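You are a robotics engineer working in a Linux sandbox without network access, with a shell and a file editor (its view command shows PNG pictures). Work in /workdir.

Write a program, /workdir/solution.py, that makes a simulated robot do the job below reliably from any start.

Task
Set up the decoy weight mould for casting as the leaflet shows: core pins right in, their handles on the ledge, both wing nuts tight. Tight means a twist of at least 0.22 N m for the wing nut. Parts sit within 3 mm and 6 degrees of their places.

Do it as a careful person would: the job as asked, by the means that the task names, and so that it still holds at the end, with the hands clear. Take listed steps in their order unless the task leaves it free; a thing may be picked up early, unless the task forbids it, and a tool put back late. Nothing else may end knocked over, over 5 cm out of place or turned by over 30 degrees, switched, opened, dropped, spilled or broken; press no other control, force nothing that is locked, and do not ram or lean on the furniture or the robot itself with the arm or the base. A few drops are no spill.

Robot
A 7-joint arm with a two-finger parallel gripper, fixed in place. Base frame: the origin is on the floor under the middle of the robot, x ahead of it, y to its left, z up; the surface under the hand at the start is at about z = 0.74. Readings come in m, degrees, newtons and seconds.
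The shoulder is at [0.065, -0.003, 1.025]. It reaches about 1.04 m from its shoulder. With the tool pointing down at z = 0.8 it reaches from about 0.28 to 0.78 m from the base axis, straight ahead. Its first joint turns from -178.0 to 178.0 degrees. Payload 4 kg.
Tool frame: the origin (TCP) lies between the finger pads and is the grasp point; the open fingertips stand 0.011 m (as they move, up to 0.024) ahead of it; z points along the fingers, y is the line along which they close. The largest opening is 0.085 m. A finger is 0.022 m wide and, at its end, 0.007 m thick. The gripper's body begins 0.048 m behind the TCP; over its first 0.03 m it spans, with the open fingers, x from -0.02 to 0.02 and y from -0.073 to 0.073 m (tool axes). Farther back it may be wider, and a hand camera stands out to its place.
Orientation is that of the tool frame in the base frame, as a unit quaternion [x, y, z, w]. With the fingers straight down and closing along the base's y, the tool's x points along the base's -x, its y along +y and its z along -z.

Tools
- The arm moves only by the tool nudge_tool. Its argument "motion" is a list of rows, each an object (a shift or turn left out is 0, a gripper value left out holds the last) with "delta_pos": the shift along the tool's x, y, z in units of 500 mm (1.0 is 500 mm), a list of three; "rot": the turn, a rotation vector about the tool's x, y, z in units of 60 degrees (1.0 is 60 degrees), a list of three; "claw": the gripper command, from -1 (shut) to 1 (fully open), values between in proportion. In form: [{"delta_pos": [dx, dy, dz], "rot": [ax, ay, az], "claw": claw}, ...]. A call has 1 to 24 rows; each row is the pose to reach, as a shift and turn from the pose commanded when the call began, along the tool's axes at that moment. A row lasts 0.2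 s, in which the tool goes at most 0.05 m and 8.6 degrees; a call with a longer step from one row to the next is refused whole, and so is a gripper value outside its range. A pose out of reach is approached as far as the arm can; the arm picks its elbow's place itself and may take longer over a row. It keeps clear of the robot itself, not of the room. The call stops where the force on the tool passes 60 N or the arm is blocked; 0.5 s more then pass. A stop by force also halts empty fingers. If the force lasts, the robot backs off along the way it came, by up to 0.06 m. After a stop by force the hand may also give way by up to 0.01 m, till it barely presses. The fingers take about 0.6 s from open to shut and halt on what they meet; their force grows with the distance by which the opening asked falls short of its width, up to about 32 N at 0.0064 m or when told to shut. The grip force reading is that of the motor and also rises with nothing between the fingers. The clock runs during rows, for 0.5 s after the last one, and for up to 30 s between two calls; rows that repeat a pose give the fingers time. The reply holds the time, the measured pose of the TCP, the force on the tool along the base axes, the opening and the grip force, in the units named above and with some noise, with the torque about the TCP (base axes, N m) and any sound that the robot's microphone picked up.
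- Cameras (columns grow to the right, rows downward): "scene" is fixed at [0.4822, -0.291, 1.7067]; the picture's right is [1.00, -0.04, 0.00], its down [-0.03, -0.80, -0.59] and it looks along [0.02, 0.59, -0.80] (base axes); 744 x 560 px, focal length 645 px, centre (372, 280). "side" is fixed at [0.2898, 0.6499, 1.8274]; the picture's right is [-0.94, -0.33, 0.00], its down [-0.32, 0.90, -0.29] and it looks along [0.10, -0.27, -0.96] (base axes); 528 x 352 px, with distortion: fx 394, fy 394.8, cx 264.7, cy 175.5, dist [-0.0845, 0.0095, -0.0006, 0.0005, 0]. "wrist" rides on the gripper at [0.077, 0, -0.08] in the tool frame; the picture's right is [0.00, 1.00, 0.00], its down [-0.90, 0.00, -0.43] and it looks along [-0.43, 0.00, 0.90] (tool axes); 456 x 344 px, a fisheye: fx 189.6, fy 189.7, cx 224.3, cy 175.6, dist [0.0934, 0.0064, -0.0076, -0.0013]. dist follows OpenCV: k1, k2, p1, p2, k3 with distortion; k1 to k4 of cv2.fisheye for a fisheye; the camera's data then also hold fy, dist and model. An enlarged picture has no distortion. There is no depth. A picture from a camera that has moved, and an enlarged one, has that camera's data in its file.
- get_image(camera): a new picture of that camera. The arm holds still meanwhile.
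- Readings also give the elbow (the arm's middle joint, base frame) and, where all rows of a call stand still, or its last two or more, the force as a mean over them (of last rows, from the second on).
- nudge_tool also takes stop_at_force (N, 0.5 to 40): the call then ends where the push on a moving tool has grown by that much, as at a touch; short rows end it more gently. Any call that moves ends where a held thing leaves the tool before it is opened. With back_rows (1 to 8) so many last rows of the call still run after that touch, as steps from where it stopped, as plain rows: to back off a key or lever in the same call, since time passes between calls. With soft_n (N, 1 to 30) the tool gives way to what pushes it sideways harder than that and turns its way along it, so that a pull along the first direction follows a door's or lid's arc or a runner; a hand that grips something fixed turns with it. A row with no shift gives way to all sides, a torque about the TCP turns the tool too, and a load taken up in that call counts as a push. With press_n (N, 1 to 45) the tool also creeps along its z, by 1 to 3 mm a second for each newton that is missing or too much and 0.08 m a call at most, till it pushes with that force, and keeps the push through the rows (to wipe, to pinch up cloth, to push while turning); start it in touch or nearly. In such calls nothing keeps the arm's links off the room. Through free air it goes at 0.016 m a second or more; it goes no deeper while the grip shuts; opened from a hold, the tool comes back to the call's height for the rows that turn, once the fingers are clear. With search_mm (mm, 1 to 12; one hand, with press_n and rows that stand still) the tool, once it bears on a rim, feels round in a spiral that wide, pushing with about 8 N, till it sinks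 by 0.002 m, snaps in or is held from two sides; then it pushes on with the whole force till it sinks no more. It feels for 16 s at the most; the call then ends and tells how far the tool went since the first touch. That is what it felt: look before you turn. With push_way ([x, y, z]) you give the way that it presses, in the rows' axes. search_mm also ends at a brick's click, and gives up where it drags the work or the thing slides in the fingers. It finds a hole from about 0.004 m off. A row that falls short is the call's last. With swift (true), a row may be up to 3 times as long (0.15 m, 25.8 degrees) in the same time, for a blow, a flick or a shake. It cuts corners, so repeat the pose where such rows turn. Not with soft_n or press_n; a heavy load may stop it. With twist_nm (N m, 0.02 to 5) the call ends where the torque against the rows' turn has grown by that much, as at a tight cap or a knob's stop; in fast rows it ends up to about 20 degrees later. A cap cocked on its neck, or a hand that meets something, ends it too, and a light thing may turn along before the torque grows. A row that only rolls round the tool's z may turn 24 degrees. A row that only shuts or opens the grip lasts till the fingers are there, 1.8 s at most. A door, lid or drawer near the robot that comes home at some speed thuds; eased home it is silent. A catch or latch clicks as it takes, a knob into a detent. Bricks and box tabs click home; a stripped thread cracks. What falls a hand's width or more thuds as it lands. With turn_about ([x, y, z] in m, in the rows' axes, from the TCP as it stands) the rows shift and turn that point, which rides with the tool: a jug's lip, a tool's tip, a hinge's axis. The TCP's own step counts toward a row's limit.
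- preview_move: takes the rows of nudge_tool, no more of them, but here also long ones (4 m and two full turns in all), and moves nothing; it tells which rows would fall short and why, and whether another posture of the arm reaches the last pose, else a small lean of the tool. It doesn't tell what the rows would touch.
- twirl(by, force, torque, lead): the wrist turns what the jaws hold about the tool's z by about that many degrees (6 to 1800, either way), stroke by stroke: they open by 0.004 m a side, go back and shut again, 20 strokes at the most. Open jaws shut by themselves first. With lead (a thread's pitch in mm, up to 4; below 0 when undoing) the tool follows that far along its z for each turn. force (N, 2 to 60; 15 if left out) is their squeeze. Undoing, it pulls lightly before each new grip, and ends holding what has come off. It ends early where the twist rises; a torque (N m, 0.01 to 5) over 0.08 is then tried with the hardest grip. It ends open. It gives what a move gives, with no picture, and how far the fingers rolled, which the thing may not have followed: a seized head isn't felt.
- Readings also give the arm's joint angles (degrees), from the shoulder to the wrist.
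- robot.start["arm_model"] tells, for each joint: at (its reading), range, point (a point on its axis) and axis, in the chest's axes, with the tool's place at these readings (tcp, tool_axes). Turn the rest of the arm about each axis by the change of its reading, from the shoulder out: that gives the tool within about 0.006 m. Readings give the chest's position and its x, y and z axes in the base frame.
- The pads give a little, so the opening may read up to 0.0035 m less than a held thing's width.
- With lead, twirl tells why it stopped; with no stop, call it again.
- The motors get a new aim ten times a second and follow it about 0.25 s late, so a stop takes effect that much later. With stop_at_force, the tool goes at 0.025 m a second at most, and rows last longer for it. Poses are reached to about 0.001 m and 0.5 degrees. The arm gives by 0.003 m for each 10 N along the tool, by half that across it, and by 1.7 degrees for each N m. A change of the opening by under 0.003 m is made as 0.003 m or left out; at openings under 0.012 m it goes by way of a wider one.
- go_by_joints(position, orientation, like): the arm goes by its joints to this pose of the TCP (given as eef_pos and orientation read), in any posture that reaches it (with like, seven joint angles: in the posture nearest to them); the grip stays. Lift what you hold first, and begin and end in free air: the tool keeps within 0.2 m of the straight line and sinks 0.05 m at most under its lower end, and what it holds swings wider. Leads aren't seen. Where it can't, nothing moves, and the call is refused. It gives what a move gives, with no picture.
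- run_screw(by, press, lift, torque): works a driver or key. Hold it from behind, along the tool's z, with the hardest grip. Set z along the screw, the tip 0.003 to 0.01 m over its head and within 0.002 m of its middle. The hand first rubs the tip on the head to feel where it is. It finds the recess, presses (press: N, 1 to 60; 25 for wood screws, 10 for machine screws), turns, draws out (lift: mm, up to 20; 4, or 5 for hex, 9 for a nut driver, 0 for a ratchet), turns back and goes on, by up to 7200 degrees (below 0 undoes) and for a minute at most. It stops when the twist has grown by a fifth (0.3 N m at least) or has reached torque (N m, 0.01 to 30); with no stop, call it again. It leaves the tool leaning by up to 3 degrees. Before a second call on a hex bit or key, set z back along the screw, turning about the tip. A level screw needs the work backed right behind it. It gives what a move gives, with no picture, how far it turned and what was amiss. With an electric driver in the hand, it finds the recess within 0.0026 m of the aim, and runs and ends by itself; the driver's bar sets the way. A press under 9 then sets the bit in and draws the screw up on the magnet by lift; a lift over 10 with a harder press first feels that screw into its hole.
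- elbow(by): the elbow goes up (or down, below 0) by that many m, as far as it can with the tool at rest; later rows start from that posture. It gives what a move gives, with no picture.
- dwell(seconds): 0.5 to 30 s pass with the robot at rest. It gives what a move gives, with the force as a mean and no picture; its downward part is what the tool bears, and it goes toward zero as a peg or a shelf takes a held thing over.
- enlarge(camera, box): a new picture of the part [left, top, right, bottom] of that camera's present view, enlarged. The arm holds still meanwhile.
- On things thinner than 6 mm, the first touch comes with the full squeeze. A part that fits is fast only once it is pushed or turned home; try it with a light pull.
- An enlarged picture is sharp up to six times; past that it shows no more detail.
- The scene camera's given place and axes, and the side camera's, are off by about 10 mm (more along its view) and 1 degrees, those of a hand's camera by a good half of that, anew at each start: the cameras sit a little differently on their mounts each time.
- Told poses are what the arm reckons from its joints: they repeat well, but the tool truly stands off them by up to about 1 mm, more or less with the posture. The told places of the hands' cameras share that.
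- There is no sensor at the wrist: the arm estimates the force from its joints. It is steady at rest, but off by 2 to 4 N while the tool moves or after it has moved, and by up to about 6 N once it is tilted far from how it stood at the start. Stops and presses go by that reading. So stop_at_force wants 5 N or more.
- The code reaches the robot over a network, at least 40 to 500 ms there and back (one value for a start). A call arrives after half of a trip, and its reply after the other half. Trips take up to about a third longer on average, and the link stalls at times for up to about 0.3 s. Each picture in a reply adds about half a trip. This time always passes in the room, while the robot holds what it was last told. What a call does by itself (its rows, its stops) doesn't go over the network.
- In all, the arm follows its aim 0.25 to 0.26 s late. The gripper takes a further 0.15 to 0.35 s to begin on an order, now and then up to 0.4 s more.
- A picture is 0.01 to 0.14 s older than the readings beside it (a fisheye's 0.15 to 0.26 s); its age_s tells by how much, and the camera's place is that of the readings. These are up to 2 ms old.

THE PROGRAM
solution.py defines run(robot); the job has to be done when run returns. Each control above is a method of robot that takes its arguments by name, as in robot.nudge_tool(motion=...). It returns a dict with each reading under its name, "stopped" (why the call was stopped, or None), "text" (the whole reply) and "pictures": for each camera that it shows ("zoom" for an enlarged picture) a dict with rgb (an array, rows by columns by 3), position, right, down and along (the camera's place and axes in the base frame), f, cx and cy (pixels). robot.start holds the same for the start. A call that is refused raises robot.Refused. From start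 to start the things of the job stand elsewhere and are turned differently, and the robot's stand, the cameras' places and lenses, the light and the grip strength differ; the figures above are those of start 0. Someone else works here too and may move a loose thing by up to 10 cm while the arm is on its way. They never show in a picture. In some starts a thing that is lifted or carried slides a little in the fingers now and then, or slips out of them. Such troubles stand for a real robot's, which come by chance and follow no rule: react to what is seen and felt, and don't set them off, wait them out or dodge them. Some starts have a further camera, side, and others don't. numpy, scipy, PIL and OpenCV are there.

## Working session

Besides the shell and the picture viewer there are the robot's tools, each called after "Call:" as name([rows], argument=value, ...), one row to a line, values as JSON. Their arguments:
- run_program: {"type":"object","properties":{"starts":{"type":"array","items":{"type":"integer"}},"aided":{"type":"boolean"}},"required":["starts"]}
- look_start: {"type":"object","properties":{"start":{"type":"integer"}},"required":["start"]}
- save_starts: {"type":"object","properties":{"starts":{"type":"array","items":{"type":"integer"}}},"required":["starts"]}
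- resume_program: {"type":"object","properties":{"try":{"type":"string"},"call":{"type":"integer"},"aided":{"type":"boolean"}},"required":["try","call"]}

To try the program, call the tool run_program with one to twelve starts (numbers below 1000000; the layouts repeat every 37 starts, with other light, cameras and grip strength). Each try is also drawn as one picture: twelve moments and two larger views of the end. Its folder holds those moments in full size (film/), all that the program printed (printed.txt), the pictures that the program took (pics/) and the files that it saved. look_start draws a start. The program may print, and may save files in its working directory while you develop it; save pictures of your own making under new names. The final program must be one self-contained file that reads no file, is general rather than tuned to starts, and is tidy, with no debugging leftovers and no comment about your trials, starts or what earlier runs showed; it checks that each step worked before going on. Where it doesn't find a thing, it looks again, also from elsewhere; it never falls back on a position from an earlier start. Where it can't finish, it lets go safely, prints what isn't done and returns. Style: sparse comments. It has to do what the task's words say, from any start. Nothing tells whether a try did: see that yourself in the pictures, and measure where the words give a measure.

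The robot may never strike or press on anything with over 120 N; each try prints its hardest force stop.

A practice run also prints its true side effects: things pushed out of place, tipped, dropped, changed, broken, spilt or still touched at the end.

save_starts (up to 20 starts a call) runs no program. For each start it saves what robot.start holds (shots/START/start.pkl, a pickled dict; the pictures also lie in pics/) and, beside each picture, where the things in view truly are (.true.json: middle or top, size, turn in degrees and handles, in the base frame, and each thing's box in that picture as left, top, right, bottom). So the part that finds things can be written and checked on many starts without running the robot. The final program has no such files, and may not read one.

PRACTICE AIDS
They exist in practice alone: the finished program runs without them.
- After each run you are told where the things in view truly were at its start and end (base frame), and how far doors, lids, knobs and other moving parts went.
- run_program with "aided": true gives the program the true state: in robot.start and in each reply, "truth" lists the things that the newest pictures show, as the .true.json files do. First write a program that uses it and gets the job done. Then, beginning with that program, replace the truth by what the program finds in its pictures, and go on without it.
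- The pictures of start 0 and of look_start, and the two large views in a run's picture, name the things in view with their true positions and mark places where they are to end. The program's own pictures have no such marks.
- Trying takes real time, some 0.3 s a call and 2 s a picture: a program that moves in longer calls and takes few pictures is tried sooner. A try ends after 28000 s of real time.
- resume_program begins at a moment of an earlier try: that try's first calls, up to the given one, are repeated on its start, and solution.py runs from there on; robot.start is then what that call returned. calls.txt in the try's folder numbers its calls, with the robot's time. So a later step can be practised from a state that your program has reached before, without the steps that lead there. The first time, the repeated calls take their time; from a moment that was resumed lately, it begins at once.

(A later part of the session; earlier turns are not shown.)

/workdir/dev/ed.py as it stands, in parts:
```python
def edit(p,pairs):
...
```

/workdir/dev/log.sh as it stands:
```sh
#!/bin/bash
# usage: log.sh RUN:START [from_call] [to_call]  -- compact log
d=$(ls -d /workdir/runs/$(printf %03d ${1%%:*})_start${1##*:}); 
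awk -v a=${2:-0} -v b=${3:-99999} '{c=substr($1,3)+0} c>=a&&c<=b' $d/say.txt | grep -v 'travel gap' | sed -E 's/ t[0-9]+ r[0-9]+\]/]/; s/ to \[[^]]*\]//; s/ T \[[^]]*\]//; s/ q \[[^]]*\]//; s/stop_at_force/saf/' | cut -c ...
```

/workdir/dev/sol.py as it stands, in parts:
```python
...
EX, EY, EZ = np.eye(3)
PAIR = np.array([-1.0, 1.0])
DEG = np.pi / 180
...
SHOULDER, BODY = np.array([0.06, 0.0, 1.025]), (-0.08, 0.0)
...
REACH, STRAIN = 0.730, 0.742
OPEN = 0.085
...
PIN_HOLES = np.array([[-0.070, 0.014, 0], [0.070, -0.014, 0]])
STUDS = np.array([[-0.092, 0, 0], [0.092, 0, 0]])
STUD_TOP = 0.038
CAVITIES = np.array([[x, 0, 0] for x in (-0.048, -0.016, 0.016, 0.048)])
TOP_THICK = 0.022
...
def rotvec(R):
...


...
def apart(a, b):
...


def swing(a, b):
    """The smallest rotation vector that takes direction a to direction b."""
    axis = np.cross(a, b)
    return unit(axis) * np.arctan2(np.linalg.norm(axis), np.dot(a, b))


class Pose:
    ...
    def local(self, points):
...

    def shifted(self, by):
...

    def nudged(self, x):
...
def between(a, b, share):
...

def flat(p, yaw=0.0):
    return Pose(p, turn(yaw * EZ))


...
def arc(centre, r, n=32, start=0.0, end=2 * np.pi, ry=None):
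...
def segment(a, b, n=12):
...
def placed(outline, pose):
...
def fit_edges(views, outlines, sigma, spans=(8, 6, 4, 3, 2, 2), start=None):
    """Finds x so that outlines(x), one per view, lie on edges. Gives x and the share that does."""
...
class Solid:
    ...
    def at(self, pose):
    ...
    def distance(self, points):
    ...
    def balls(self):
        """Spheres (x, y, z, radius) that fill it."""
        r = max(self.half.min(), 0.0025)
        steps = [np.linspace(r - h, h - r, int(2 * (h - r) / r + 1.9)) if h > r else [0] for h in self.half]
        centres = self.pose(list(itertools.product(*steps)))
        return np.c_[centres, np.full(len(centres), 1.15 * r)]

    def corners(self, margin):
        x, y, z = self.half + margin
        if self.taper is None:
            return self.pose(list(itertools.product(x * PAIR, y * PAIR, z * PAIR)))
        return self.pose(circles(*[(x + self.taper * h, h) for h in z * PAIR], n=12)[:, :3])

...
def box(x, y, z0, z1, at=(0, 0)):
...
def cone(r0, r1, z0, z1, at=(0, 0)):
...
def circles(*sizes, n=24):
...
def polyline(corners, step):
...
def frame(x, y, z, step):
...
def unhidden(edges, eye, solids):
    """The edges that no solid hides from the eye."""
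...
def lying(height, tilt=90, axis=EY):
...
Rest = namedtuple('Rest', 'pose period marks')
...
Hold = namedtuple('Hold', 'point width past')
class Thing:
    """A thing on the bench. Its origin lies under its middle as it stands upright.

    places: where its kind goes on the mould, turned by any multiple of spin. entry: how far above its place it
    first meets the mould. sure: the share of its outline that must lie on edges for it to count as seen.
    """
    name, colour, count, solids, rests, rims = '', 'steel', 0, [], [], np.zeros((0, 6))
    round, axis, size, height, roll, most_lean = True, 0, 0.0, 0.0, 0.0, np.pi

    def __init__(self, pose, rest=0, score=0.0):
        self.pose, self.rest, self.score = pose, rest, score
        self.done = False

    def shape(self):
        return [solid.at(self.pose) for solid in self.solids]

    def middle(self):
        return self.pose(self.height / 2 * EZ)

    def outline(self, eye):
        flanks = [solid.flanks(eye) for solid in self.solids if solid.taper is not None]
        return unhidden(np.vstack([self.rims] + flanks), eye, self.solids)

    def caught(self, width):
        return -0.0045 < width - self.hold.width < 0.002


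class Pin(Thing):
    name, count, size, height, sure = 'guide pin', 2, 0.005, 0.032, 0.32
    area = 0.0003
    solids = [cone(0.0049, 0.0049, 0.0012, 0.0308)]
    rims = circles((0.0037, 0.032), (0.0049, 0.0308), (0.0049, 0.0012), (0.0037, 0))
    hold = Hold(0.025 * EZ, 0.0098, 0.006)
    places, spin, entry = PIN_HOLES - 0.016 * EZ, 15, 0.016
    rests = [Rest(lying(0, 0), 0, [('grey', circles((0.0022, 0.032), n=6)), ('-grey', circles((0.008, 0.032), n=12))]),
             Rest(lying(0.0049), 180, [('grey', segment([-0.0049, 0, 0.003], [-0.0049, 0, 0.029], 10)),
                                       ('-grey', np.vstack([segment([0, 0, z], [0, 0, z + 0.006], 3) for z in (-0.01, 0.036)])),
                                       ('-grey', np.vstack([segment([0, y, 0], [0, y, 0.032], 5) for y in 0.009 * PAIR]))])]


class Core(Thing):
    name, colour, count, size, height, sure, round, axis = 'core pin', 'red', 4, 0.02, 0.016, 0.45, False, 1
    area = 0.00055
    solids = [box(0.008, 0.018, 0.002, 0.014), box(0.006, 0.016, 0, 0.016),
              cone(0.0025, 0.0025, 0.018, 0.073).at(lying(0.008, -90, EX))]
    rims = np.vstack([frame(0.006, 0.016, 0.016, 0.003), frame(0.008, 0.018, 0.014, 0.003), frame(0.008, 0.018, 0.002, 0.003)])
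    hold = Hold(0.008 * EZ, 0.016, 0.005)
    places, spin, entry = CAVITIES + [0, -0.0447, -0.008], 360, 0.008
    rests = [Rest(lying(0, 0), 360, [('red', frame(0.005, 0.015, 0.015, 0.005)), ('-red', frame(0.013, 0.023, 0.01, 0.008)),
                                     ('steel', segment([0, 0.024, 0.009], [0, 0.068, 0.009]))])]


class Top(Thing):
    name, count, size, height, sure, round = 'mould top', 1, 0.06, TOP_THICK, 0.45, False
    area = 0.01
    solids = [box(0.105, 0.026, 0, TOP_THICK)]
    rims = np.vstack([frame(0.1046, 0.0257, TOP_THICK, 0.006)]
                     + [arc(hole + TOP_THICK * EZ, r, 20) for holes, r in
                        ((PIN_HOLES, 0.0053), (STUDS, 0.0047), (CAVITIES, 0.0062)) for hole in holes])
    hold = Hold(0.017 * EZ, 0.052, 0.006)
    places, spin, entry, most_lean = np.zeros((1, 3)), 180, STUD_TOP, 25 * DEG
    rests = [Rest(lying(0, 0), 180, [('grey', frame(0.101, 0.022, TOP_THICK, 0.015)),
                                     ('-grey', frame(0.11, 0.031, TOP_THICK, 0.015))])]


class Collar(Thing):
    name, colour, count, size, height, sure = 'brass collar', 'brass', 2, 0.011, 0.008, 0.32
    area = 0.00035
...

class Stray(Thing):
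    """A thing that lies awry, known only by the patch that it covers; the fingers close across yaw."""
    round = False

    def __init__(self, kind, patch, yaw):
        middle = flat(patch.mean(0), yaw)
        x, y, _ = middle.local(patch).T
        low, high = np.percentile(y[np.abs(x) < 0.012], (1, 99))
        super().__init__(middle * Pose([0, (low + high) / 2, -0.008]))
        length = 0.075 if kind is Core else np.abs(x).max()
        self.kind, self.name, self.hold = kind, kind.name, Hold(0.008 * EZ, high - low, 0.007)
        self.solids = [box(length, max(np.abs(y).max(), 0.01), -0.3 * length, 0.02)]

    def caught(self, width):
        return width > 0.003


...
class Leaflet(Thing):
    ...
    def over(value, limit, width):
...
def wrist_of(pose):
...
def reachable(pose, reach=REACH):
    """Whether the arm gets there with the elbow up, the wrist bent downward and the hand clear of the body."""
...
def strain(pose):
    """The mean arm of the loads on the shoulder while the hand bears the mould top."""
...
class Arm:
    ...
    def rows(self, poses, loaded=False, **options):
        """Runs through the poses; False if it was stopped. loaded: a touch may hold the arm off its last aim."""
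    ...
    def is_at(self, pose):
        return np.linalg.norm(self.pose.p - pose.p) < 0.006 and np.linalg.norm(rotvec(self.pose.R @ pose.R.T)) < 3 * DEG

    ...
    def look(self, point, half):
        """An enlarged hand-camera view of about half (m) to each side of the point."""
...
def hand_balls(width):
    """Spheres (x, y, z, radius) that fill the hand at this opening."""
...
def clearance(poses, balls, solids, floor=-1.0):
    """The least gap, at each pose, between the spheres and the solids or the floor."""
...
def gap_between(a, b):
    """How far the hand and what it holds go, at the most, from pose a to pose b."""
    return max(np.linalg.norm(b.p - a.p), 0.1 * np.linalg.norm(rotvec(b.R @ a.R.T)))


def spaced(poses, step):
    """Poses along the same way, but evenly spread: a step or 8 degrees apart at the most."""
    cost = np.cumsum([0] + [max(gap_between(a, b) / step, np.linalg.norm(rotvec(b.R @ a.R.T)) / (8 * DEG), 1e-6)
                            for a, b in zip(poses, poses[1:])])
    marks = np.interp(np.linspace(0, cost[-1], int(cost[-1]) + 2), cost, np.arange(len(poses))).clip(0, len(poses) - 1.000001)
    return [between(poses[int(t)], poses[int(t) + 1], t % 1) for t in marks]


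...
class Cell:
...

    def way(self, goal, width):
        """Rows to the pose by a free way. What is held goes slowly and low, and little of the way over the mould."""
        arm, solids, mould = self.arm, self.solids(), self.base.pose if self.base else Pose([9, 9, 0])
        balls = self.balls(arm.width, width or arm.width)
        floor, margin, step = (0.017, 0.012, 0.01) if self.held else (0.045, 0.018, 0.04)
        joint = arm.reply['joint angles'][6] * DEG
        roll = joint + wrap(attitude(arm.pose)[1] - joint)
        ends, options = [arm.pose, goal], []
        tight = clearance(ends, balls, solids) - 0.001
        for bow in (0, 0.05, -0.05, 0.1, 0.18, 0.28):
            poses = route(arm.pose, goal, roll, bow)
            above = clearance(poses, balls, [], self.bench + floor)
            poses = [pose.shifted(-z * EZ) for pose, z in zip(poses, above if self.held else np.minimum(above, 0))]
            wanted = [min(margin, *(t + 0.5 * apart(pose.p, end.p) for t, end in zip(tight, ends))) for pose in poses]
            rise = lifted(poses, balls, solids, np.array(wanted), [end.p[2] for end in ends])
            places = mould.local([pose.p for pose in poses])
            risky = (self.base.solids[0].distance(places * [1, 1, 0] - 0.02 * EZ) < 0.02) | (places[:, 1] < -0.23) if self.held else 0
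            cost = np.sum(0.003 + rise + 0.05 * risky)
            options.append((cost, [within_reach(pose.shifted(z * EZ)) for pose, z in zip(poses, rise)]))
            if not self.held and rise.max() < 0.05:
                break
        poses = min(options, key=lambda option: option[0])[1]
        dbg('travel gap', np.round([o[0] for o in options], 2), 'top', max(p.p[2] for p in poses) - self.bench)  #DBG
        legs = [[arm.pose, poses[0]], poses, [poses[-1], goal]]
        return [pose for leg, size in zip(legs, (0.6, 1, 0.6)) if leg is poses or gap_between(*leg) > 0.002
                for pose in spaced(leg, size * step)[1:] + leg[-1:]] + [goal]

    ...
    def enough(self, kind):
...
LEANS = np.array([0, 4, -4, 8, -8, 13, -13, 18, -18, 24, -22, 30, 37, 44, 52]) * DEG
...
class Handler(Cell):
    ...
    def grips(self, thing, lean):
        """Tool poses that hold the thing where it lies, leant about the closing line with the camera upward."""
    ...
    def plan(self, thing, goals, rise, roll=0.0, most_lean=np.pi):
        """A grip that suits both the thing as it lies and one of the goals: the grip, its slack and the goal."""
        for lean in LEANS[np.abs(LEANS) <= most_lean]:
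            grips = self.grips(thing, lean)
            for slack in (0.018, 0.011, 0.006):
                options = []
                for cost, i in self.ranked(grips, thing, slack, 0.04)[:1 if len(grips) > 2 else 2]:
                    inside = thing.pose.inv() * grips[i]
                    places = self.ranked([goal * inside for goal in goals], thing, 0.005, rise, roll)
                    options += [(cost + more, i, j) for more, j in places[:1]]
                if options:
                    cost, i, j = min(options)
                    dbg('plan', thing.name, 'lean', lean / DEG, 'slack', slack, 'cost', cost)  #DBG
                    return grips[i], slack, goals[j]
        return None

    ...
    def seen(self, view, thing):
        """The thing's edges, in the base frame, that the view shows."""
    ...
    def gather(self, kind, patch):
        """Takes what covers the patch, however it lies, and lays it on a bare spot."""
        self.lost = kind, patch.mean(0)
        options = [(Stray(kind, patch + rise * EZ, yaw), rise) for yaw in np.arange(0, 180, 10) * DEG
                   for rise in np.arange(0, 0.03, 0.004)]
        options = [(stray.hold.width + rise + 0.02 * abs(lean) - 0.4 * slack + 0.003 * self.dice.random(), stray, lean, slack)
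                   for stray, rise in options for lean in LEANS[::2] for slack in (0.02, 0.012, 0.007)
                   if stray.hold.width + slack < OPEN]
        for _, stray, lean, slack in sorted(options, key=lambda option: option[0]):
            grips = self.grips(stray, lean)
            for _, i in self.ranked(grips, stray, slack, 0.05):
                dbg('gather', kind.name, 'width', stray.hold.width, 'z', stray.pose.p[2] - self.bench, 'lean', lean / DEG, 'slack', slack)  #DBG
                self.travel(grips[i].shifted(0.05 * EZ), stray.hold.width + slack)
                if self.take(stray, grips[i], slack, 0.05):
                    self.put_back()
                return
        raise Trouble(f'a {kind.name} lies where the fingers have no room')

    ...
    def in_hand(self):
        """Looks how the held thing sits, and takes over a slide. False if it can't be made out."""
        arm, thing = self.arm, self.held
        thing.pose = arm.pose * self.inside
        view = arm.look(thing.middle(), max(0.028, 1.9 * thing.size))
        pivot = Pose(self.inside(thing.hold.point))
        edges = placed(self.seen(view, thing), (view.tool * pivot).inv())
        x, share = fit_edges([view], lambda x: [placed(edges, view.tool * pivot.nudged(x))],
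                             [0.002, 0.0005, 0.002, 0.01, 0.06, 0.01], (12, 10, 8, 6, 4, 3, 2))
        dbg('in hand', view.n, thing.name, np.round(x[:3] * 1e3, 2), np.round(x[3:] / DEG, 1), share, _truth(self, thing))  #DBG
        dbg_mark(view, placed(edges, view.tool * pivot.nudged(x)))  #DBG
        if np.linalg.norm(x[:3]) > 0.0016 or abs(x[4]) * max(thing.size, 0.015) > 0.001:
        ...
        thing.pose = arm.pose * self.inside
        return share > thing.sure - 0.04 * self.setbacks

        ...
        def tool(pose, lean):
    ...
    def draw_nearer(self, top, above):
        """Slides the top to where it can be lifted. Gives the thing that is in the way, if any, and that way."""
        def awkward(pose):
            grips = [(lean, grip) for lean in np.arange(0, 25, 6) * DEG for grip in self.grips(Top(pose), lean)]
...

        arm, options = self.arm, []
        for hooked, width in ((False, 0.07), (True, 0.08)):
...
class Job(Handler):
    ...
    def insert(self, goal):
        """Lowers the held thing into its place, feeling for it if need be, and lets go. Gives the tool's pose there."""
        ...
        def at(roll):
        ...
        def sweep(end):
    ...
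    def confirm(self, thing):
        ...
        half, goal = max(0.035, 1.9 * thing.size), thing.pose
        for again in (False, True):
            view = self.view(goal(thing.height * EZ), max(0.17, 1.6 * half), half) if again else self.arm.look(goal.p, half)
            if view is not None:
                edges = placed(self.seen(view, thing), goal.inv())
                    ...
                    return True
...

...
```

```bash
cd /workdir/dev; W=200 ./log.sh 24:46 228 266 | cut -c1-200; W=200 ./log.sh 24:54 30 66 | grep -v '\] rows'
```

```text
[c228] confirm 80 brass collar 0 [0.44,0.81,0.01] 0.625 -0 ('truth', [-0.5, 0.3, -0.1], 2.0, 0)
[c229] confirm 81 brass collar 0 [0.73,0.42,-0.08] 0.4886 -0 ('truth', [0.3, -0.7, -0.1], -88.0, 0)
[c230] rows 9  err [-0.2,-1.,-0.3] [0.2,0.1,-0.1] F [1.87,-0.29,0.95] w 0.0853  
[c231] scan 82 [('wing nut', 0, [1.0, 0.63], [0.9, 1.4, 0.1]), ('wing nut', 0, [1.0, 0.58], [1.3, 0.5, 0.1])]
[c231] plan wing nut lean 0 slack 0.018 cost 1.4
[c232] rows 7  err [0.7,0.1,0.1] [-0.2,0.2,0.1] F [1.9,0.5,0.4] w 0.0454  
[c233] standoff 83 wing nut snap [0.16,-0.31,0.] 0.524 both [-0.18,-0.14,-0.58,0.,0.,23.5] 0.505 ('truth', [-0.9, -1.4, -0.1], -32.0, 0)
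[c234] rows 3  err [-0.7,0.3,-0.5] [-0.1,0.,-0.2] F [1.17,-0.64,2.03] w 0.0346  
[c235] rows 5 {'saf': 8} err [-0.,-0.3,0.5] [0.,-0.4,0.3] F [2.9,0.2,1.2] w 0.0346  
[c236] rows 3  err [-0.,-0.3,0.6] [-0.,-0.5,0.3] F [2.9,0.19,1.26] w 0.0158  
[c236] gripped 0.0158 off [0.12,0.28,-0.57]
[c237] rows 5 {'saf': 20} err [0.4,-0.7,0.6] [0.,0.1,0.] F [1.1,-1.8,1.9] w 0.0158  
[c238] rows 24  err [-1.,0.5,-1.6] [0.1,-0.1,0.1] F [1.3,0.,2.] w 0.0158  
[c239] rows 24  err [-0.9,0.7,-2.4] [-0.,-0.3,-0.1] F [0.3,0.8,2.1] w 0.0158  
[c240] rows 5  err [-1.,0.,-2.2] [-0.4,-0.3,0.1] F [-0.02,0.51,1.23] w 0.0158  
[c241] in hand 84 wing nut [0.02,0.06,0.04] [-0.1,2.2,0.5] 0.3293 ('truth', [-0.6, 0.4, 0.0], 104.0, 1)
[c241] TROUBLE a wing nut sits askew in the fingers
[c242] rows 22  err [0.4,0.1,0.4] [-0.2,0.1,0.1] F [0.62,-0.82,1.25] w 0.0158  
[c243] rows 7 {'saf': 6} err [-0.1,0.5,1.5] [-0.,0.,0.1] F [1.2,1.4,4.2] w 0.0158  
[c244] rows 3  err [-0.1,0.3,0.1] [-0.,0.,0.1] F [0.84,0.46,2.5] w 0.0209  
[c245] rows 5  err [-0.5,0.2,0.] [0.,0.,0.] F [1.1,0.1,0.1] w 0.0209  
[c246] rows 7  err [0.2,-0.6,-0.4] [0.1,0.,0.1] F [1.29,0.15,2.03] w 0.0853  
[c247] scan 85 [('wing nut', 0, [1.0, 0.63], [-263.5, 344.7, 0.1])]
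[c248] rows 9  err [-0.8,-0.6,0.1] [0.,0.,-0.2] F [1.07,-0.43,1.37] w 0.0853  
[c250] confirm 87 brass collar 0 [0.33,0.8,0.04] 0.6023 -0 ('truth', [-0.5, 0.3, -0.1], 2.0, 0)
[c251] confirm 88 brass collar 0 [0.62,0.33,-0.04] 0.5618 -0 ('truth', [0.3, -0.7, -0.1], -88.0, 0)
[c252] rows 9  err [0.5,0.2,0.1] [0.1,-0.2,-0.2] F [0.41,0.43,0.65] w 0.0853  
[c253] scan 89 [('wing nut', 0, [1.0, 0.55], [-263.5, 344.8, 0.1])]
[c253] plan wing nut lean 0 slack 0.018 cost 1.318
[c254] rows 4  err [-0.,0.5,-0.7] [-0.1,-0.2,0.1] F [1.2,-1.3,1.1] w 0.0454  
[c255] standoff 90 wing nut snap [-0.16,0.18,0.] 0.5238 both [-0.06,0.21,0.13,0.,0.,-28.38] 0.4478 ('truth', [-0.5, -0.8, -0.1], 44.0, 0)
[c256] rows 3  err [0.1,-0.9,0.7] [0.,0.3,0.1] F [0.72,0.11,1.42] w 0.0338  
[c257] rows 5 {'saf': 8} err [0.1,1.,-0.5] [0.1,-0.2,0.2] F [-0.1,0.8,0.2] w 0.0338  
[c258] rows 3  err [-0.4,0.7,-0.4] [0.1,-0.2,0.2] F [1.47,0.14,1.41] w 0.0158  
[c258] gripped 0.0158 off [0.21,-0.71,0.42]
[c259] rows 5 {'saf': 20} err [-0.3,0.2,-0.3] [0.,0.,0.] F [0.8,-0.1,0.3] w 0.0158  
[c260] rows 22  err [0.2,0.,0.] [-0.1,0.,-0.1] F [0.78,0.69,0.77] w 0.0158  
[c261] in hand 91 wing nut [1.13,0.2,-0.25] [0.1,2.7,0.1] 0.4408 ('truth', [-0.7, 0.3, -0.2], 104.0, 0)
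[c262] sight 92 [0.67,0.27,-0.08,-0.05,0.13,0.27] 0.2951
[c263] rows 4  err [0.,-0.3,0.3] [-0.1,0.,-0.1] F [1.4,0.,0.3] w 0.0158  
[c264] rows 6 {'saf': 6} err [-0.7,-0.2,7.9] [-0.2,0.1,-0.1] F [-0.1,-1.,2.4] w 0.0148 stopped in row 3: the force on the tool changed by as much as was asked 
[c264] on stud [0.02,0.04,7.8]
[c265] rows 23 {'press_n': 6, 'push_way': [-0.00036809865043831765, 0.002804751673448484, 0.9999959989277127]} err [-1.3,-1.4,-0.4] [0.1,0.,0.3] F [-3.5,-3.2,4.9] w 0.0148  
[c266] rows 7 {'saf': 12} err [0.,0.,-5.9] [-0.1,0.1,-0.] F [-0.8,-1.8,-3.8] w 0.0148  
[c266] pull 0.0001 sank 0.0004
[c33] scan 15 [('pin block', 0, [0.89, 0.81], [0.365, 0.569, 0.746]), ('guide pin', 0, [1.0, 0.57], [-1.7, 1.0, -1.0]), ('guide pin', 0, [1.0, 0.54], [-1.5, 1.5, -0.5])]
[c33] plan guide pin lean 0 slack 0.018 cost 0.8821
[c35] standoff 16 guide pin snap [-0.32,-0.05,0.] 0.6 both [-0.16,0.18,0.48,0.,0.,0.] 0.5512 ('truth', [1.7, -1.0, 1.0], -47.0, 0)
[c38] gripped 0.01 off [-0.36,-0.18,0.21]
[c41] TROUBLE a guide pin slipped out of the fingers
[c43] scan 17 [('core pin', 0, [1.0, 0.68], [-1.5, 1.9, -0.5]), ('pouring cup', 0, [1.0, 0.88], [-1.6, 1.3, -0.5]), ('guide pin', 0, [1.0, 0.44], [151.8, -79.5, -4.5])]
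[c47] scan 19 [('guide pin', 0, [1.0, 0.66], [151.7, -80.0, -4.5])]
[c47] plan guide pin lean 0 slack 0.018 cost 0.8224
[c49] standoff 20 guide pin snap [-0.42,0.06,0.] 0.5954 both [-0.2,0.19,0.4,0.,0.,0.] 0.5261 ('truth', [1.3, -1.0, 0.5], -82.0, 0)
[c52] gripped 0.01 off [0.41,-0.12,0.23]
[c55] in hand 21 guide pin [-0.33,-0.15,0.46] [-0.3,-0.5,-0.] 0.4845 ('truth', [1.7, -1.5, 0.2], -96.0, 1)
[c56] sight 22 [-0.56,0.5,-1.15,1.26,0.64,0.87] 0.7939
[c58] down [-0.6,-0.26,0.22] 0.001363
[c61] confirm 23 guide pin 0 [-0.87,-0.68,0.14] 0.5013 -0 ('truth', [1.0, -1.4, 0.5], -96.0, 0)
[c64] confirm 25 guide pin 0 [-0.73,0.24,0.09] 0.6528 -0 ('truth', [1.0, -1.4, 0.5], -96.0, 0)
[c66] scan 26 [('core pin', 0, [1.0, 0.65], [-1.8, 0.8, -0.5]), ('guide pin', 0, [1.0, 0.6], [-1.4, 1.1, -0.5])]
[c66] plan guide pin lean 0 slack 0.018 cost 0.8031
```

```bash
cd /workdir; cat build.py; for f in src/*.py; do grep -v '#DBG' $f | awk -v f=$f 'length>120{print f": "length": "$0}'; done; python3 -m pyflakes --version 2>&1; python3 -m pycodestyle --version 2>&1
```

```text
import sys,glob,re
mode=sys.argv[1] if len(sys.argv)>1 else 'dbg'
s='\n\n'.join(open(f).read().strip('\n')+'\n' for f in sorted(glob.glob('/workdir/src/*.py')))
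if mode=='final':
    s=''.join(l for l in s.splitlines(True) if '#DBG' not in l)
else:
    s+='\n\n'+open('/workdir/dev/dbg.py').read()
    if mode=='exp': s+='\n\n'+open(sys.argv[2]).read()
open('/workdir/solution.py','w').write(s)
open('/workdir/dev/sol.py','w').write(s)
compile(s,'solution.py','exec')
src/c_things.py: 121:             d[..., 0] = np.hypot(q[..., 0], q[..., 1]) - self.half[0] - self.taper * q[..., 2].clip(*self.half[2] * PAIR)
src/c_things.py: 128:                                        ('-grey', np.vstack([segment([0, 0, z], [0, 0, z + 0.006], 3) for z in (-0.01, 0.036)])),
src/c_things.py: 124:                                        ('-grey', np.vstack([segment([0, y, 0], [0, y, 0.032], 5) for y in 0.009 * PAIR]))])]
src/c_things.py: 127:     rims = np.vstack([frame(0.006, 0.016, 0.016, 0.003), frame(0.008, 0.018, 0.014, 0.003), frame(0.008, 0.018, 0.002, 0.003)])
src/c_things.py: 124:     rests = [Rest(lying(0, 0), 360, [('red', frame(0.005, 0.015, 0.015, 0.005)), ('-red', frame(0.013, 0.023, 0.01, 0.008)),
src/c_things.py: 122:     rests = [Rest(lying(0, 0), 0, [('brass', circles((0.0082, 0.008), n=12)), ('-brass', circles((0.016, 0.005), n=12))])]
src/c_things.py: 122:     rests = [Rest(lying(0, 0), 180, [('steel', circles((0.0056, 0.012), n=10)), ('-steel', circles((0.0015, 0.012), n=3)),
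src/c_things.py: 139:              Rest(lying(0.0084, 97, EX), 360, [('steel', np.array([[x, 0.007, z] for x in (-0.002, 0.002) for z in (0.002, 0.006, 0.01)])),
src/c_things.py: 125:                                                ('-steel', np.array([[x, 0, 0.0] for x in (-0.018, -0.013, 0.013, 0.018)]))])]
src/c_things.py: 138:              Rest(lying(0.0103, 84.5), 360, [('copper', np.array([[0, y, z] for y in (-0.008, 0, 0.008) for z in (0.011, 0.019, 0.027)])),
src/c_things.py: 122:                                              ('-copper', np.array([[0, y, z] for y in 0.012 * PAIR for z in (0, 0.002)])),
src/c_things.py: 134:                                              ('-copper', np.vstack([segment([0, y, 0.01], [0, y, 0.03], 3) for y in 0.017 * PAIR]))])]
src/c_things.py: 129:     rests = [Rest(lying(0, 0), 180, [('pale', frame(0.096, 0.038, 0.013, 0.015)), ('-pale', frame(0.105, 0.047, 0.013, 0.015))])]
src/c_things.py: 121:               box(0.066, 0.0195, -0.018, -0.008, (0, -0.0465))] + [cone(0.004, 0.004, 0, STUD_TOP, s[:2]) for s in STUDS]
src/d_spot.py: 127:             'wood': over(-np.abs(red - 0.26), -0.14, 0.05) * over(-np.abs(yellow - 0.5), -0.22, 0.05) * over(light, -0.9, 0.2)}
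src/e_arm.py: 121:         n = int(max(np.linalg.norm(goal.p - start.p) / step, np.linalg.norm(rotvec(goal.R @ start.R.T)) / (8 * DEG))) + 1
src/f_room.py: 126:     marks = np.interp(np.linspace(0, cost[-1], int(cost[-1]) + 2), cost, np.arange(len(poses))).clip(0, len(poses) - 1.000001)
src/g_cell.py: 134:             risky = (self.base.solids[0].distance(places * [1, 1, 0] - 0.02 * EZ) < 0.02) | (places[:, 1] < -0.23) if self.held else 0
src/g_cell.py: 125:         self.spots = np.unique(np.vstack([self.spots] + [p for p in grid[bare] if 0.36 < apart(p, SHOULDER) < 0.67]), axis=0)
src/g_cell.py: 127:         known = [self.leaflet] + [thing for thing in self.things if not thing.done and (steel or not isinstance(thing, Block))]
src/g_cell.py: 123:             mask = cv2.morphologyEx(mask, step, cv2.getStructuringElement(cv2.MORPH_ELLIPSE, (int(size * scale) | 1,) * 2))
src/h_hand.py: 126:         options = [(stray.hold.width + rise + 0.02 * abs(lean) - 0.4 * slack + 0.003 * self.dice.random(), stray, lean, slack)
src/h_hand.py: 123:         """Looks at the point from close above. Gives the view, and a thing that rests squarely there or else its patch."""
src/h_hand.py: 121:             patch = None if self.enough(kind) else self.patch(kind, view, point, 0.25, self.before if on_mould else None)
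src/h_hand.py: 121:         """Ways to slide the top, hooked by its far side or held by its near end, as lists of its pose and the tool's."""
src/h_hand.py: 129:             return next((a for a in leans if reachable(tool(pose, a).shifted([0.012, 0, 0.05] @ pose.R.T), REACH - 0.004)), None)
src/h_hand.py: 132:             return min(lean + 30 * max(np.linalg.norm(wrist_of(grip) - SHOULDER) - 0.71, strain(grip) - self.most_strain + 0.015, 0)
src/i_job.py: 123:         x, share = fit_edges([view], lambda x: [placed(edges, here.nudged(x))], [0.001] * 3 + [0.002] * 3, (5, 4, 3, 2, 2))
src/i_job.py: 122:         if not reachable(tool, REACH + 0.004) or clearance([tool], hand_balls(self.arm.width), self.solids())[0] < -0.002:
src/i_job.py: 121:             down = [short.shifted(z * EZ) for z in np.linspace(thing.entry + 0.001, 0.002, int(thing.entry / 0.002) + 1)]
src/i_job.py: 123:                 stopped = not arm.rows(sweep(roll - step) + [at(roll - step)] * int(step < 0.3), loaded=True, twist_nm=0.7)
src/i_job.py: 124:             view = self.view(goal(thing.height * EZ), max(0.17, 1.6 * half), half) if again else self.arm.look(goal.p, half)
python3.13: No module named pyflakes
python3.13: No module named pycodestyle
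```

```bash
cd /workdir/dev; cp sol.py sol_old.py; cat > /tmp/p2.py <<'E'
import sys; sys.path.insert(0,'/workdir/dev')
from ed import edit
edit('a_head.py',[
("def flat(p, yaw=0.0):",'''def angle_between(a, b):
    return np.linalg.norm(rotvec(b.R @ a.R.T))


def flat(p, yaw=0.0):'''),
("def swing(a, b):",'''def lattice(xs, ys, zs):
    return np.array(list(itertools.product(xs, ys, zs)), float)


def swing(a, b):'''),
("CAVITIES = np.array([[x, 0, 0] for x in (-0.048, -0.016, 0.016, 0.048)])","CAVITIES = np.outer([-0.048, -0.016, 0.016, 0.048], EX)"),
])
edit('c_things.py',[
("""            d[..., 0] = np.hypot(q[..., 0], q[..., 1]) - self.half[0] - self.taper * q[..., 2].clip(*self.half[2] * PAIR)
            d[..., 1] = -1
""","""            radius = self.half[0] + self.taper * q[..., 2].clip(*self.half[2] * PAIR)
            d[..., 0], d[..., 1] = np.hypot(q[..., 0], q[..., 1]) - radius, -1
"""),
("self.pose(list(itertools.product(*steps)))","self.pose(lattice(*steps))"),
("self.pose(list(itertools.product(x * PAIR, y * PAIR, z * PAIR)))","self.pose(lattice(x * PAIR, y * PAIR, z * PAIR))"),
("""    first meets the mould. sure: the share of its outline that must lie on edges for it to count as seen.
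""","""    first meets the mould. sure: the share of its outline that must lie on edges for it to count as seen.
    size: its rough radius. area: what it covers from above. roll: the hand's best roll when fitting it.
"""),
("        self.done = False\n","        self.share, self.done = 0.0, False\n"),
(("class Pin(Thing):","class Stray(Thing):"),'''class Pin(Thing):
    name, count = 'guide pin', 2
    size, height, area, sure = 0.005, 0.032, 0.0003, 0.32
    places, spin, entry = PIN_HOLES - 0.016 * EZ, 15, 0.016
    hold = Hold(0.025 * EZ, 0.0098, 0.006)
    solids = [cone(0.0049, 0.0049, 0.0012, 0.0308)]
    rims = circles((0.0037, 0.032), (0.0049, 0.0308), (0.0049, 0.0012), (0.0037, 0))
    rests = [
        Rest(lying(0, 0), 0, [('grey', circles((0.0022, 0.032), n=6)), ('-grey', circles((0.008, 0.032), n=12))]),
        Rest(lying(0.0049), 180, [('grey', segment([-0.0049, 0, 0.003], [-0.0049, 0, 0.029], 10)),
                                  ('-grey', lattice([0], [0], [-0.009, -0.007, -0.005, 0.037, 0.039, 0.041])),
                                  ('-grey', lattice([0], 0.009 * PAIR, np.linspace(0.0032, 0.0288, 5)))])]


class Core(Thing):
    name, count, colour, round, axis = 'core pin', 4, 'red', False, 1
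    size, height, area, sure = 0.02, 0.016, 0.00055, 0.45
    places, spin, entry = CAVITIES + [0, -0.0447, -0.008], 360, 0.008
    hold = Hold(0.008 * EZ, 0.016, 0.005)
    solids = [box(0.008, 0.018, 0.002, 0.014), box(0.006, 0.016, 0, 0.016),
              cone(0.0025, 0.0025, 0.018, 0.073).at(lying(0.008, -90, EX))]
    rims = np.vstack([frame(0.006, 0.016, 0.016, 0.003)] + [frame(0.008, 0.018, z, 0.003) for z in (0.014, 0.002)])
    rests = [Rest(lying(0, 0), 360, [('red', frame(0.005, 0.015, 0.015, 0.005)),
                                     ('-red', frame(0.013, 0.023, 0.01, 0.008)),
                                     ('steel', segment([0, 0.024, 0.009], [0, 0.068, 0.009]))])]


class Top(Thing):
    name, count, round, most_lean = 'mould top', 1, False, 25 * DEG
    size, height, area, sure = 0.06, TOP_THICK, 0.01, 0.45
    places, spin, entry = np.zeros((1, 3)), 180, STUD_TOP
    hold = Hold(0.017 * EZ, 0.052, 0.006)
    solids = [box(0.105, 0.026, 0, TOP_THICK)]
    rims = np.vstack([frame(0.1046, 0.0257, TOP_THICK, 0.006)]
                     + [arc(hole + TOP_THICK * EZ, r, 20) for holes, r in
                        ((PIN_HOLES, 0.0053), (STUDS, 0.0047), (CAVITIES, 0.0062)) for hole in holes])
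    rests = [Rest(lying(0, 0), 180, [('grey', frame(0.101, 0.022, TOP_THICK, 0.015)),
                                     ('-grey', frame(0.11, 0.031, TOP_THICK, 0.015))])]


class Collar(Thing):
    name, count, colour = 'brass collar', 2, 'brass'
    size, height, area, sure = 0.011, 0.008, 0.00035, 0.32
    places, spin, entry = STUDS + TOP_THICK * EZ, 15, STUD_TOP - TOP_THICK
    hold = Hold(0.004 * EZ, 0.022, 0.003)
    solids = [cone(0.011, 0.011, 0.0004, 0.0076)]
    rims = circles((0.0052, 0.008), (0.0108, 0.0078), (0.011, 0.0004), n=32)
    rests = [Rest(lying(0, 0), 0, [('brass', circles((0.0082, 0.008), n=12)),
                                   ('-brass', circles((0.016, 0.005), n=12))])]


class Nut(Thing):
    name, count, round, roll, most_lean = 'wing nut', 2, False, 80 * DEG, 9 * DEG
    size, height, area, sure = 0.018, 0.02, 0.00035, 0.36
    places, spin, entry = STUDS + 0.03 * EZ, 15, STUD_TOP - 0.03
    hub, tips = Hold(0.006 * EZ, 0.016, 0.0045), Hold(0.014 * EZ, 0.039, 0.005)
    solids = [cone(0.0085, 0.007, 0, 0.012), box(0.0155, 0.002, 0.006, 0.0115)] + [
        box(0.003, 0.001, 0.013, 0.019, (x, 0)) for x in 0.0165 * PAIR]
    wing = [(0.008, 0.0037), (0.0155, 0.0065), (0.0196, 0.014), (0.0183, 0.0193), (0.014, 0.02), (0.0075, 0.0123)]
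    rims = circles((0.007, 0.012), (0.00425, 0.012), (0.0085, 0))
    rests = [
        Rest(lying(0, 0), 180, [
            ('steel', circles((0.0056, 0.012), n=10)),
            ('-steel', circles((0.0015, 0.012), n=3)),
            ('-steel', np.vstack([arc(0.012 * EZ, 0.012, 4, a, a + 2) for a in (0.57, 3.71)])),
            ('steel', lattice([-0.017, -0.015, 0.015, 0.017], [0], [0.0197]))]),
        Rest(lying(0.0084, 97, EX), 360, [
            ('steel', lattice(0.002 * PAIR, [0.007], [0.002, 0.006, 0.01])),
            ('steel', np.vstack([lattice(x * PAIR, [0.002], [z])
                                 for x, z in ((0.011, 0.009), (0.015, 0.012), (0.016, 0.017))])),
            ('-steel', lattice([-0.005, 0, 0.005], [0], [0.018])),
            ('-steel', lattice([-0.018, -0.013, 0.013, 0.018], [0], [0]))])]

    @property
    def hold(self):
        return self.tips if self.rest else self.hub

    def outline(self, eye):
        wings = [polyline([[s * r, y, z] for r, z in self.wing[first:]], 0.002) for s in PAIR
                 for y, first in ((np.sign(eye[1]) * 0.0019, 0), (-np.sign(eye[1]) * 0.0017, 2))]
        return np.vstack([Thing.outline(self, eye), unhidden(np.vstack(wings), eye, self.solids[:1])])


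class Cup(Thing):
    name, count, colour = 'pouring cup', 4, 'copper'
    size, height, area, sure = 0.013, 0.03, 0.0006, 0.38
    places, spin, entry = CAVITIES + 0.0135 * EZ, 15, 0.0085
    hold = Hold(0.024 * EZ, 0.0255, 0.007)
    solids = [cone(0.0058, 0.0058, 0, 0.008), cone(0.011, 0.0131, 0.008, 0.03)]
    rims = circles((0.0131, 0.03), (0.0111, 0.03), (0.011, 0.008), (0.0058, 0), n=32)
    rests = [
        Rest(lying(0, 0), 0, [('copper', circles((0.005, 0.03), (0.0105, 0.03), n=12)),
                              ('-copper', circles((0.017, 0.027), n=16))]),
        Rest(lying(0.0103, 84.5), 360, [('copper', lattice([0], [-0.008, 0, 0.008], [0.011, 0.019, 0.027])),
                                        ('copper', segment([0, -0.005, 0.002], [0, 0.005, 0.002], 3)),
                                        ('-copper', lattice([0], 0.012 * PAIR, [0, 0.002])),
                                        ('-copper', lattice([0], 0.017 * PAIR, [0.0133, 0.02, 0.0267]))])]


class Block(Thing):
    name, count, round = 'pin block', 1, False
    size, height, sure = 0.06, 0.013, 0.3
    solids = [box(0.1, 0.0425, 0, 0.013)]
    rims = frame(0.1, 0.0425, 0.013, 0.006)
    rests = [Rest(lying(0, 0), 180, [('pale', frame(0.096, 0.038, 0.013, 0.015)),
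                                     ('-pale', frame(0.105, 0.047, 0.013, 0.015))])]


'''),
("""              box(0.066, 0.0195, -0.018, -0.008, (0, -0.0465))] + [cone(0.004, 0.004, 0, STUD_TOP, s[:2]) for s in STUDS]
""","""              box(0.066, 0.0195, -0.018, -0.008, (0, -0.0465))]
    solids += [cone(0.004, 0.004, 0, STUD_TOP, stud[:2]) for stud in STUDS]
"""),
])
edit('d_spot.py',[
("""            'wood': over(-np.abs(red - 0.26), -0.14, 0.05) * over(-np.abs(yellow - 0.5), -0.22, 0.05) * over(light, -0.9, 0.2)}
""","""            'wood': (over(-np.abs(red - 0.26), -0.14, 0.05) * over(-np.abs(yellow - 0.5), -0.22, 0.05)
                     * over(light, -0.9, 0.2))}
"""),
])
edit('e_arm.py',[
("np.linalg.norm(rotvec(goal.R @ start.R.T)) / (8 * DEG)","angle_between(start, goal) / (8 * DEG)"),
("np.linalg.norm(rotvec(self.pose.R @ pose.R.T)) < 3 * DEG","angle_between(self.pose, pose) < 3 * DEG"),
])
edit('f_room.py',[
("0.1 * np.linalg.norm(rotvec(b.R @ a.R.T)))","0.1 * angle_between(a, b))"),
("np.linalg.norm(rotvec(b.R @ a.R.T)) / (8 * DEG), 1e-6)","angle_between(a, b) / (8 * DEG), 1e-6)"),
("""    marks = np.interp(np.linspace(0, cost[-1], int(cost[-1]) + 2), cost, np.arange(len(poses))).clip(0, len(poses) - 1.000001)
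    return [between(poses[int(t)], poses[int(t) + 1], t % 1) for t in marks]
""","""    marks = np.interp(np.linspace(0, cost[-1], int(cost[-1]) + 2), cost, np.arange(len(poses)))
    return [between(poses[int(t)], poses[int(t) + 1], t % 1) for t in marks.clip(0, len(poses) - 1.000001)]
"""),
])
edit('g_cell.py',[
("""        arm, solids, mould = self.arm, self.solids(), self.base.pose if self.base else Pose([9, 9, 0])
""","""        arm, solids = self.arm, self.solids()
"""),
("""            places = mould.local([pose.p for pose in poses])
            risky = (self.base.solids[0].distance(places * [1, 1, 0] - 0.02 * EZ) < 0.02) | (places[:, 1] < -0.23) if self.held else 0
            cost = np.sum(0.003 + rise + 0.05 * risky)
""","""            cost = np.sum(0.003 + rise + (0.05 * self.risky(poses) if self.held else 0))
"""),
("    def way(self, goal, width):",'''    def risky(self, poses):
        """Which of the poses are over the mould or near the bench's front edge."""
        places = self.base.pose.local([pose.p for pose in poses])
        return (self.base.solids[0].distance(places * [1, 1, 0] - 0.02 * EZ) < 0.02) | (places[:, 1] < -0.23)

    def way(self, goal, width):'''),
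("""        self.spots = np.unique(np.vstack([self.spots] + [p for p in grid[bare] if 0.36 < apart(p, SHOULDER) < 0.67]), axis=0)
""","""        handy = [p for p in grid[bare] if 0.36 < apart(p, SHOULDER) < 0.67]
        self.spots = np.unique(np.vstack([self.spots] + handy), axis=0)
"""),
("""        known = [self.leaflet] + [thing for thing in self.things if not thing.done and (steel or not isinstance(thing, Block))]
        known += [thing for thing in ground if not steel and (thing.colour == kind.colour or isinstance(thing, Cup))]
""","""        known = [self.leaflet] + [t for t in self.things if not t.done and (steel or not isinstance(t, Block))]
        known += [t for t in ground if not steel and (t.colour == kind.colour or isinstance(t, Cup))]
"""),
("""            mask = cv2.morphologyEx(mask, step, cv2.getStructuringElement(cv2.MORPH_ELLIPSE, (int(size * scale) | 1,) * 2))
""","""            disc = cv2.getStructuringElement(cv2.MORPH_ELLIPSE, (int(size * scale) | 1,) * 2)
            mask = cv2.morphologyEx(mask, step, disc)
"""),
])
edit('h_hand.py',[
(("        options = [(Stray(kind, patch + rise * EZ, yaw), rise)","            grips = self.grips(stray, lean)"),
"""        options = []
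        for yaw, rise in itertools.product(np.arange(0, 180, 10) * DEG, np.arange(0, 0.03, 0.004)):
            stray = Stray(kind, patch + rise * EZ, yaw)
            for lean, slack in itertools.product(LEANS[::2], (0.02, 0.012, 0.007)):
                cost = stray.hold.width + rise + 0.02 * abs(lean) - 0.4 * slack + 0.003 * self.dice.random()
                if stray.hold.width + slack < OPEN:
                    options.append((cost, stray, lean, slack))
        for _, stray, lean, slack in sorted(options, key=lambda option: option[0]):
"""),
('"""Looks at the point from close above. Gives the view, and a thing that rests squarely there or else its patch."""',
 '"""Looks at the point from close above. Gives the view, and a thing that rests squarely there or a patch."""'),
("""            patch = None if self.enough(kind) else self.patch(kind, view, point, 0.25, self.before if on_mould else None)
""","""            before = self.before if on_mould else None
            patch = None if self.enough(kind) else self.patch(kind, view, point, 0.25, before)
"""),
('"""Ways to slide the top, hooked by its far side or held by its near end, as lists of its pose and the tool\'s."""',
 '"""Ways to slide the top, hooked by its far side or held by its near end: lists of its and the tool\'s pose."""'),
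("""            return next((a for a in leans if reachable(tool(pose, a).shifted([0.012, 0, 0.05] @ pose.R.T), REACH - 0.004)), None)
""","""            beyond = pose.R @ [0.012, 0, 0.05]
            return next((a for a in leans if reachable(tool(pose, a).shifted(beyond), REACH - 0.004)), None)
"""),
(("        def awkward(pose):","        arm, options = self.arm, []"),
"""        def excess(grip):
            return max(np.linalg.norm(wrist_of(grip) - SHOULDER) - 0.71, strain(grip) - self.most_strain + 0.015, 0)

        def awkward(pose):
            leans = np.arange(0, 25, 6) * DEG
            return min(lean + 30 * excess(grip) for lean in leans for grip in self.grips(Top(pose), lean))

"""),
("return share > thing.sure - 0.04 * self.setbacks","return share > thing.sure - 0.06 - 0.025 * self.setbacks"),
])
edit('i_job.py',[
("""        x, share = fit_edges([view], lambda x: [placed(edges, here.nudged(x))], [0.001] * 3 + [0.002] * 3, (5, 4, 3, 2, 2))
""","""        sigma = [0.001] * 3 + [0.002] * 3
        x, share = fit_edges([view], lambda x: [placed(edges, here.nudged(x))], sigma, (5, 4, 3, 2, 2))
"""),
("""        if not reachable(tool, REACH + 0.004) or clearance([tool], hand_balls(self.arm.width), self.solids())[0] < -0.002:
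""","""        room = clearance([tool], hand_balls(self.arm.width), self.solids())[0]
        if room < -0.002 or not reachable(tool, REACH + 0.004):
"""),
("""            down = [short.shifted(z * EZ) for z in np.linspace(thing.entry + 0.001, 0.002, int(thing.entry / 0.002) + 1)]
            arm.rows(down + [tool.shifted(z * EZ) for z in (0.002, 0.0005, -0.001)], stop_at_force=7)
""","""            heights = np.linspace(thing.entry + 0.001, 0.002, int(thing.entry / 0.002) + 1)
            down = [short.shifted(z * EZ) for z in heights] + [tool.shifted(z * EZ) for z in (0.002, 0.0005, -0.001)]
            arm.rows(down, stop_at_force=7)
"""),
("""                stopped = not arm.rows(sweep(roll - step) + [at(roll - step)] * int(step < 0.3), loaded=True, twist_nm=0.7)
""","""                pause = [at(roll - step)] if step < 0.3 else []
                stopped = not arm.rows(sweep(roll - step) + pause, loaded=True, twist_nm=0.7)
"""),
("""        for again in (False, True):
            view = self.view(goal(thing.height * EZ), max(0.17, 1.6 * half), half) if again else self.arm.look(goal.p, half)
""","""        top, distance = goal(thing.height * EZ), max(0.17, 1.6 * half)
        for again in (False, True):
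            view = self.view(top, distance, half) if again else self.arm.look(goal.p, half)
"""),
])
E
python3 /tmp/p2.py; cd ..; python3 build.py; for f in src/*.py; do grep -v '#DBG' $f | awk -v f=$f 'length>120{print f": "length": "$0}'; done
cd dev; python3 - <<'E'
import sol, sol_old, numpy as np
for n in ('Pin','Core','Top','Collar','Nut','Cup','Block','Base'):
    a,b=getattr(sol,n),getattr(sol_old,n)
    for k in set(dir(a))|set(dir(b)):
        if k.startswith('_'): continue
        x,y=getattr(a,k),getattr(b,k)
        if callable(x) or isinstance(x,property): continue
        if k=='solids': assert all(np.allclose(p.half,q.half) and np.allclose(p.pose.p,q.pose.p) for p,q in zip(x,y)) and len(x)==len(y)
        elif k=='rests':
            for r,s in zip(x,y):
                assert r.period==s.period and np.allclose(r.pose.R,s.pose.R) and np.allclose(r.pose.p,s.pose.p) and len(r.marks)==len(s.marks)
                for (c,P),(d,Q) in zip(r.marks,s.marks):
                    f=lambda P:np.array(sorted(map(tuple,np.round(P[:,:3],5))))
                    assert c==d and np.allclose(f(P),f(Q),atol=1e-4),(n,c,P,Q)
        elif isinstance(x,tuple): assert all(np.allclose(p,q) for p,q in zip(x,y)),(n,k)
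        elif isinstance(x,str): assert x==y
        else: assert np.allclose(x,y),(n,k)
print('same')
E
```

```text
same
```

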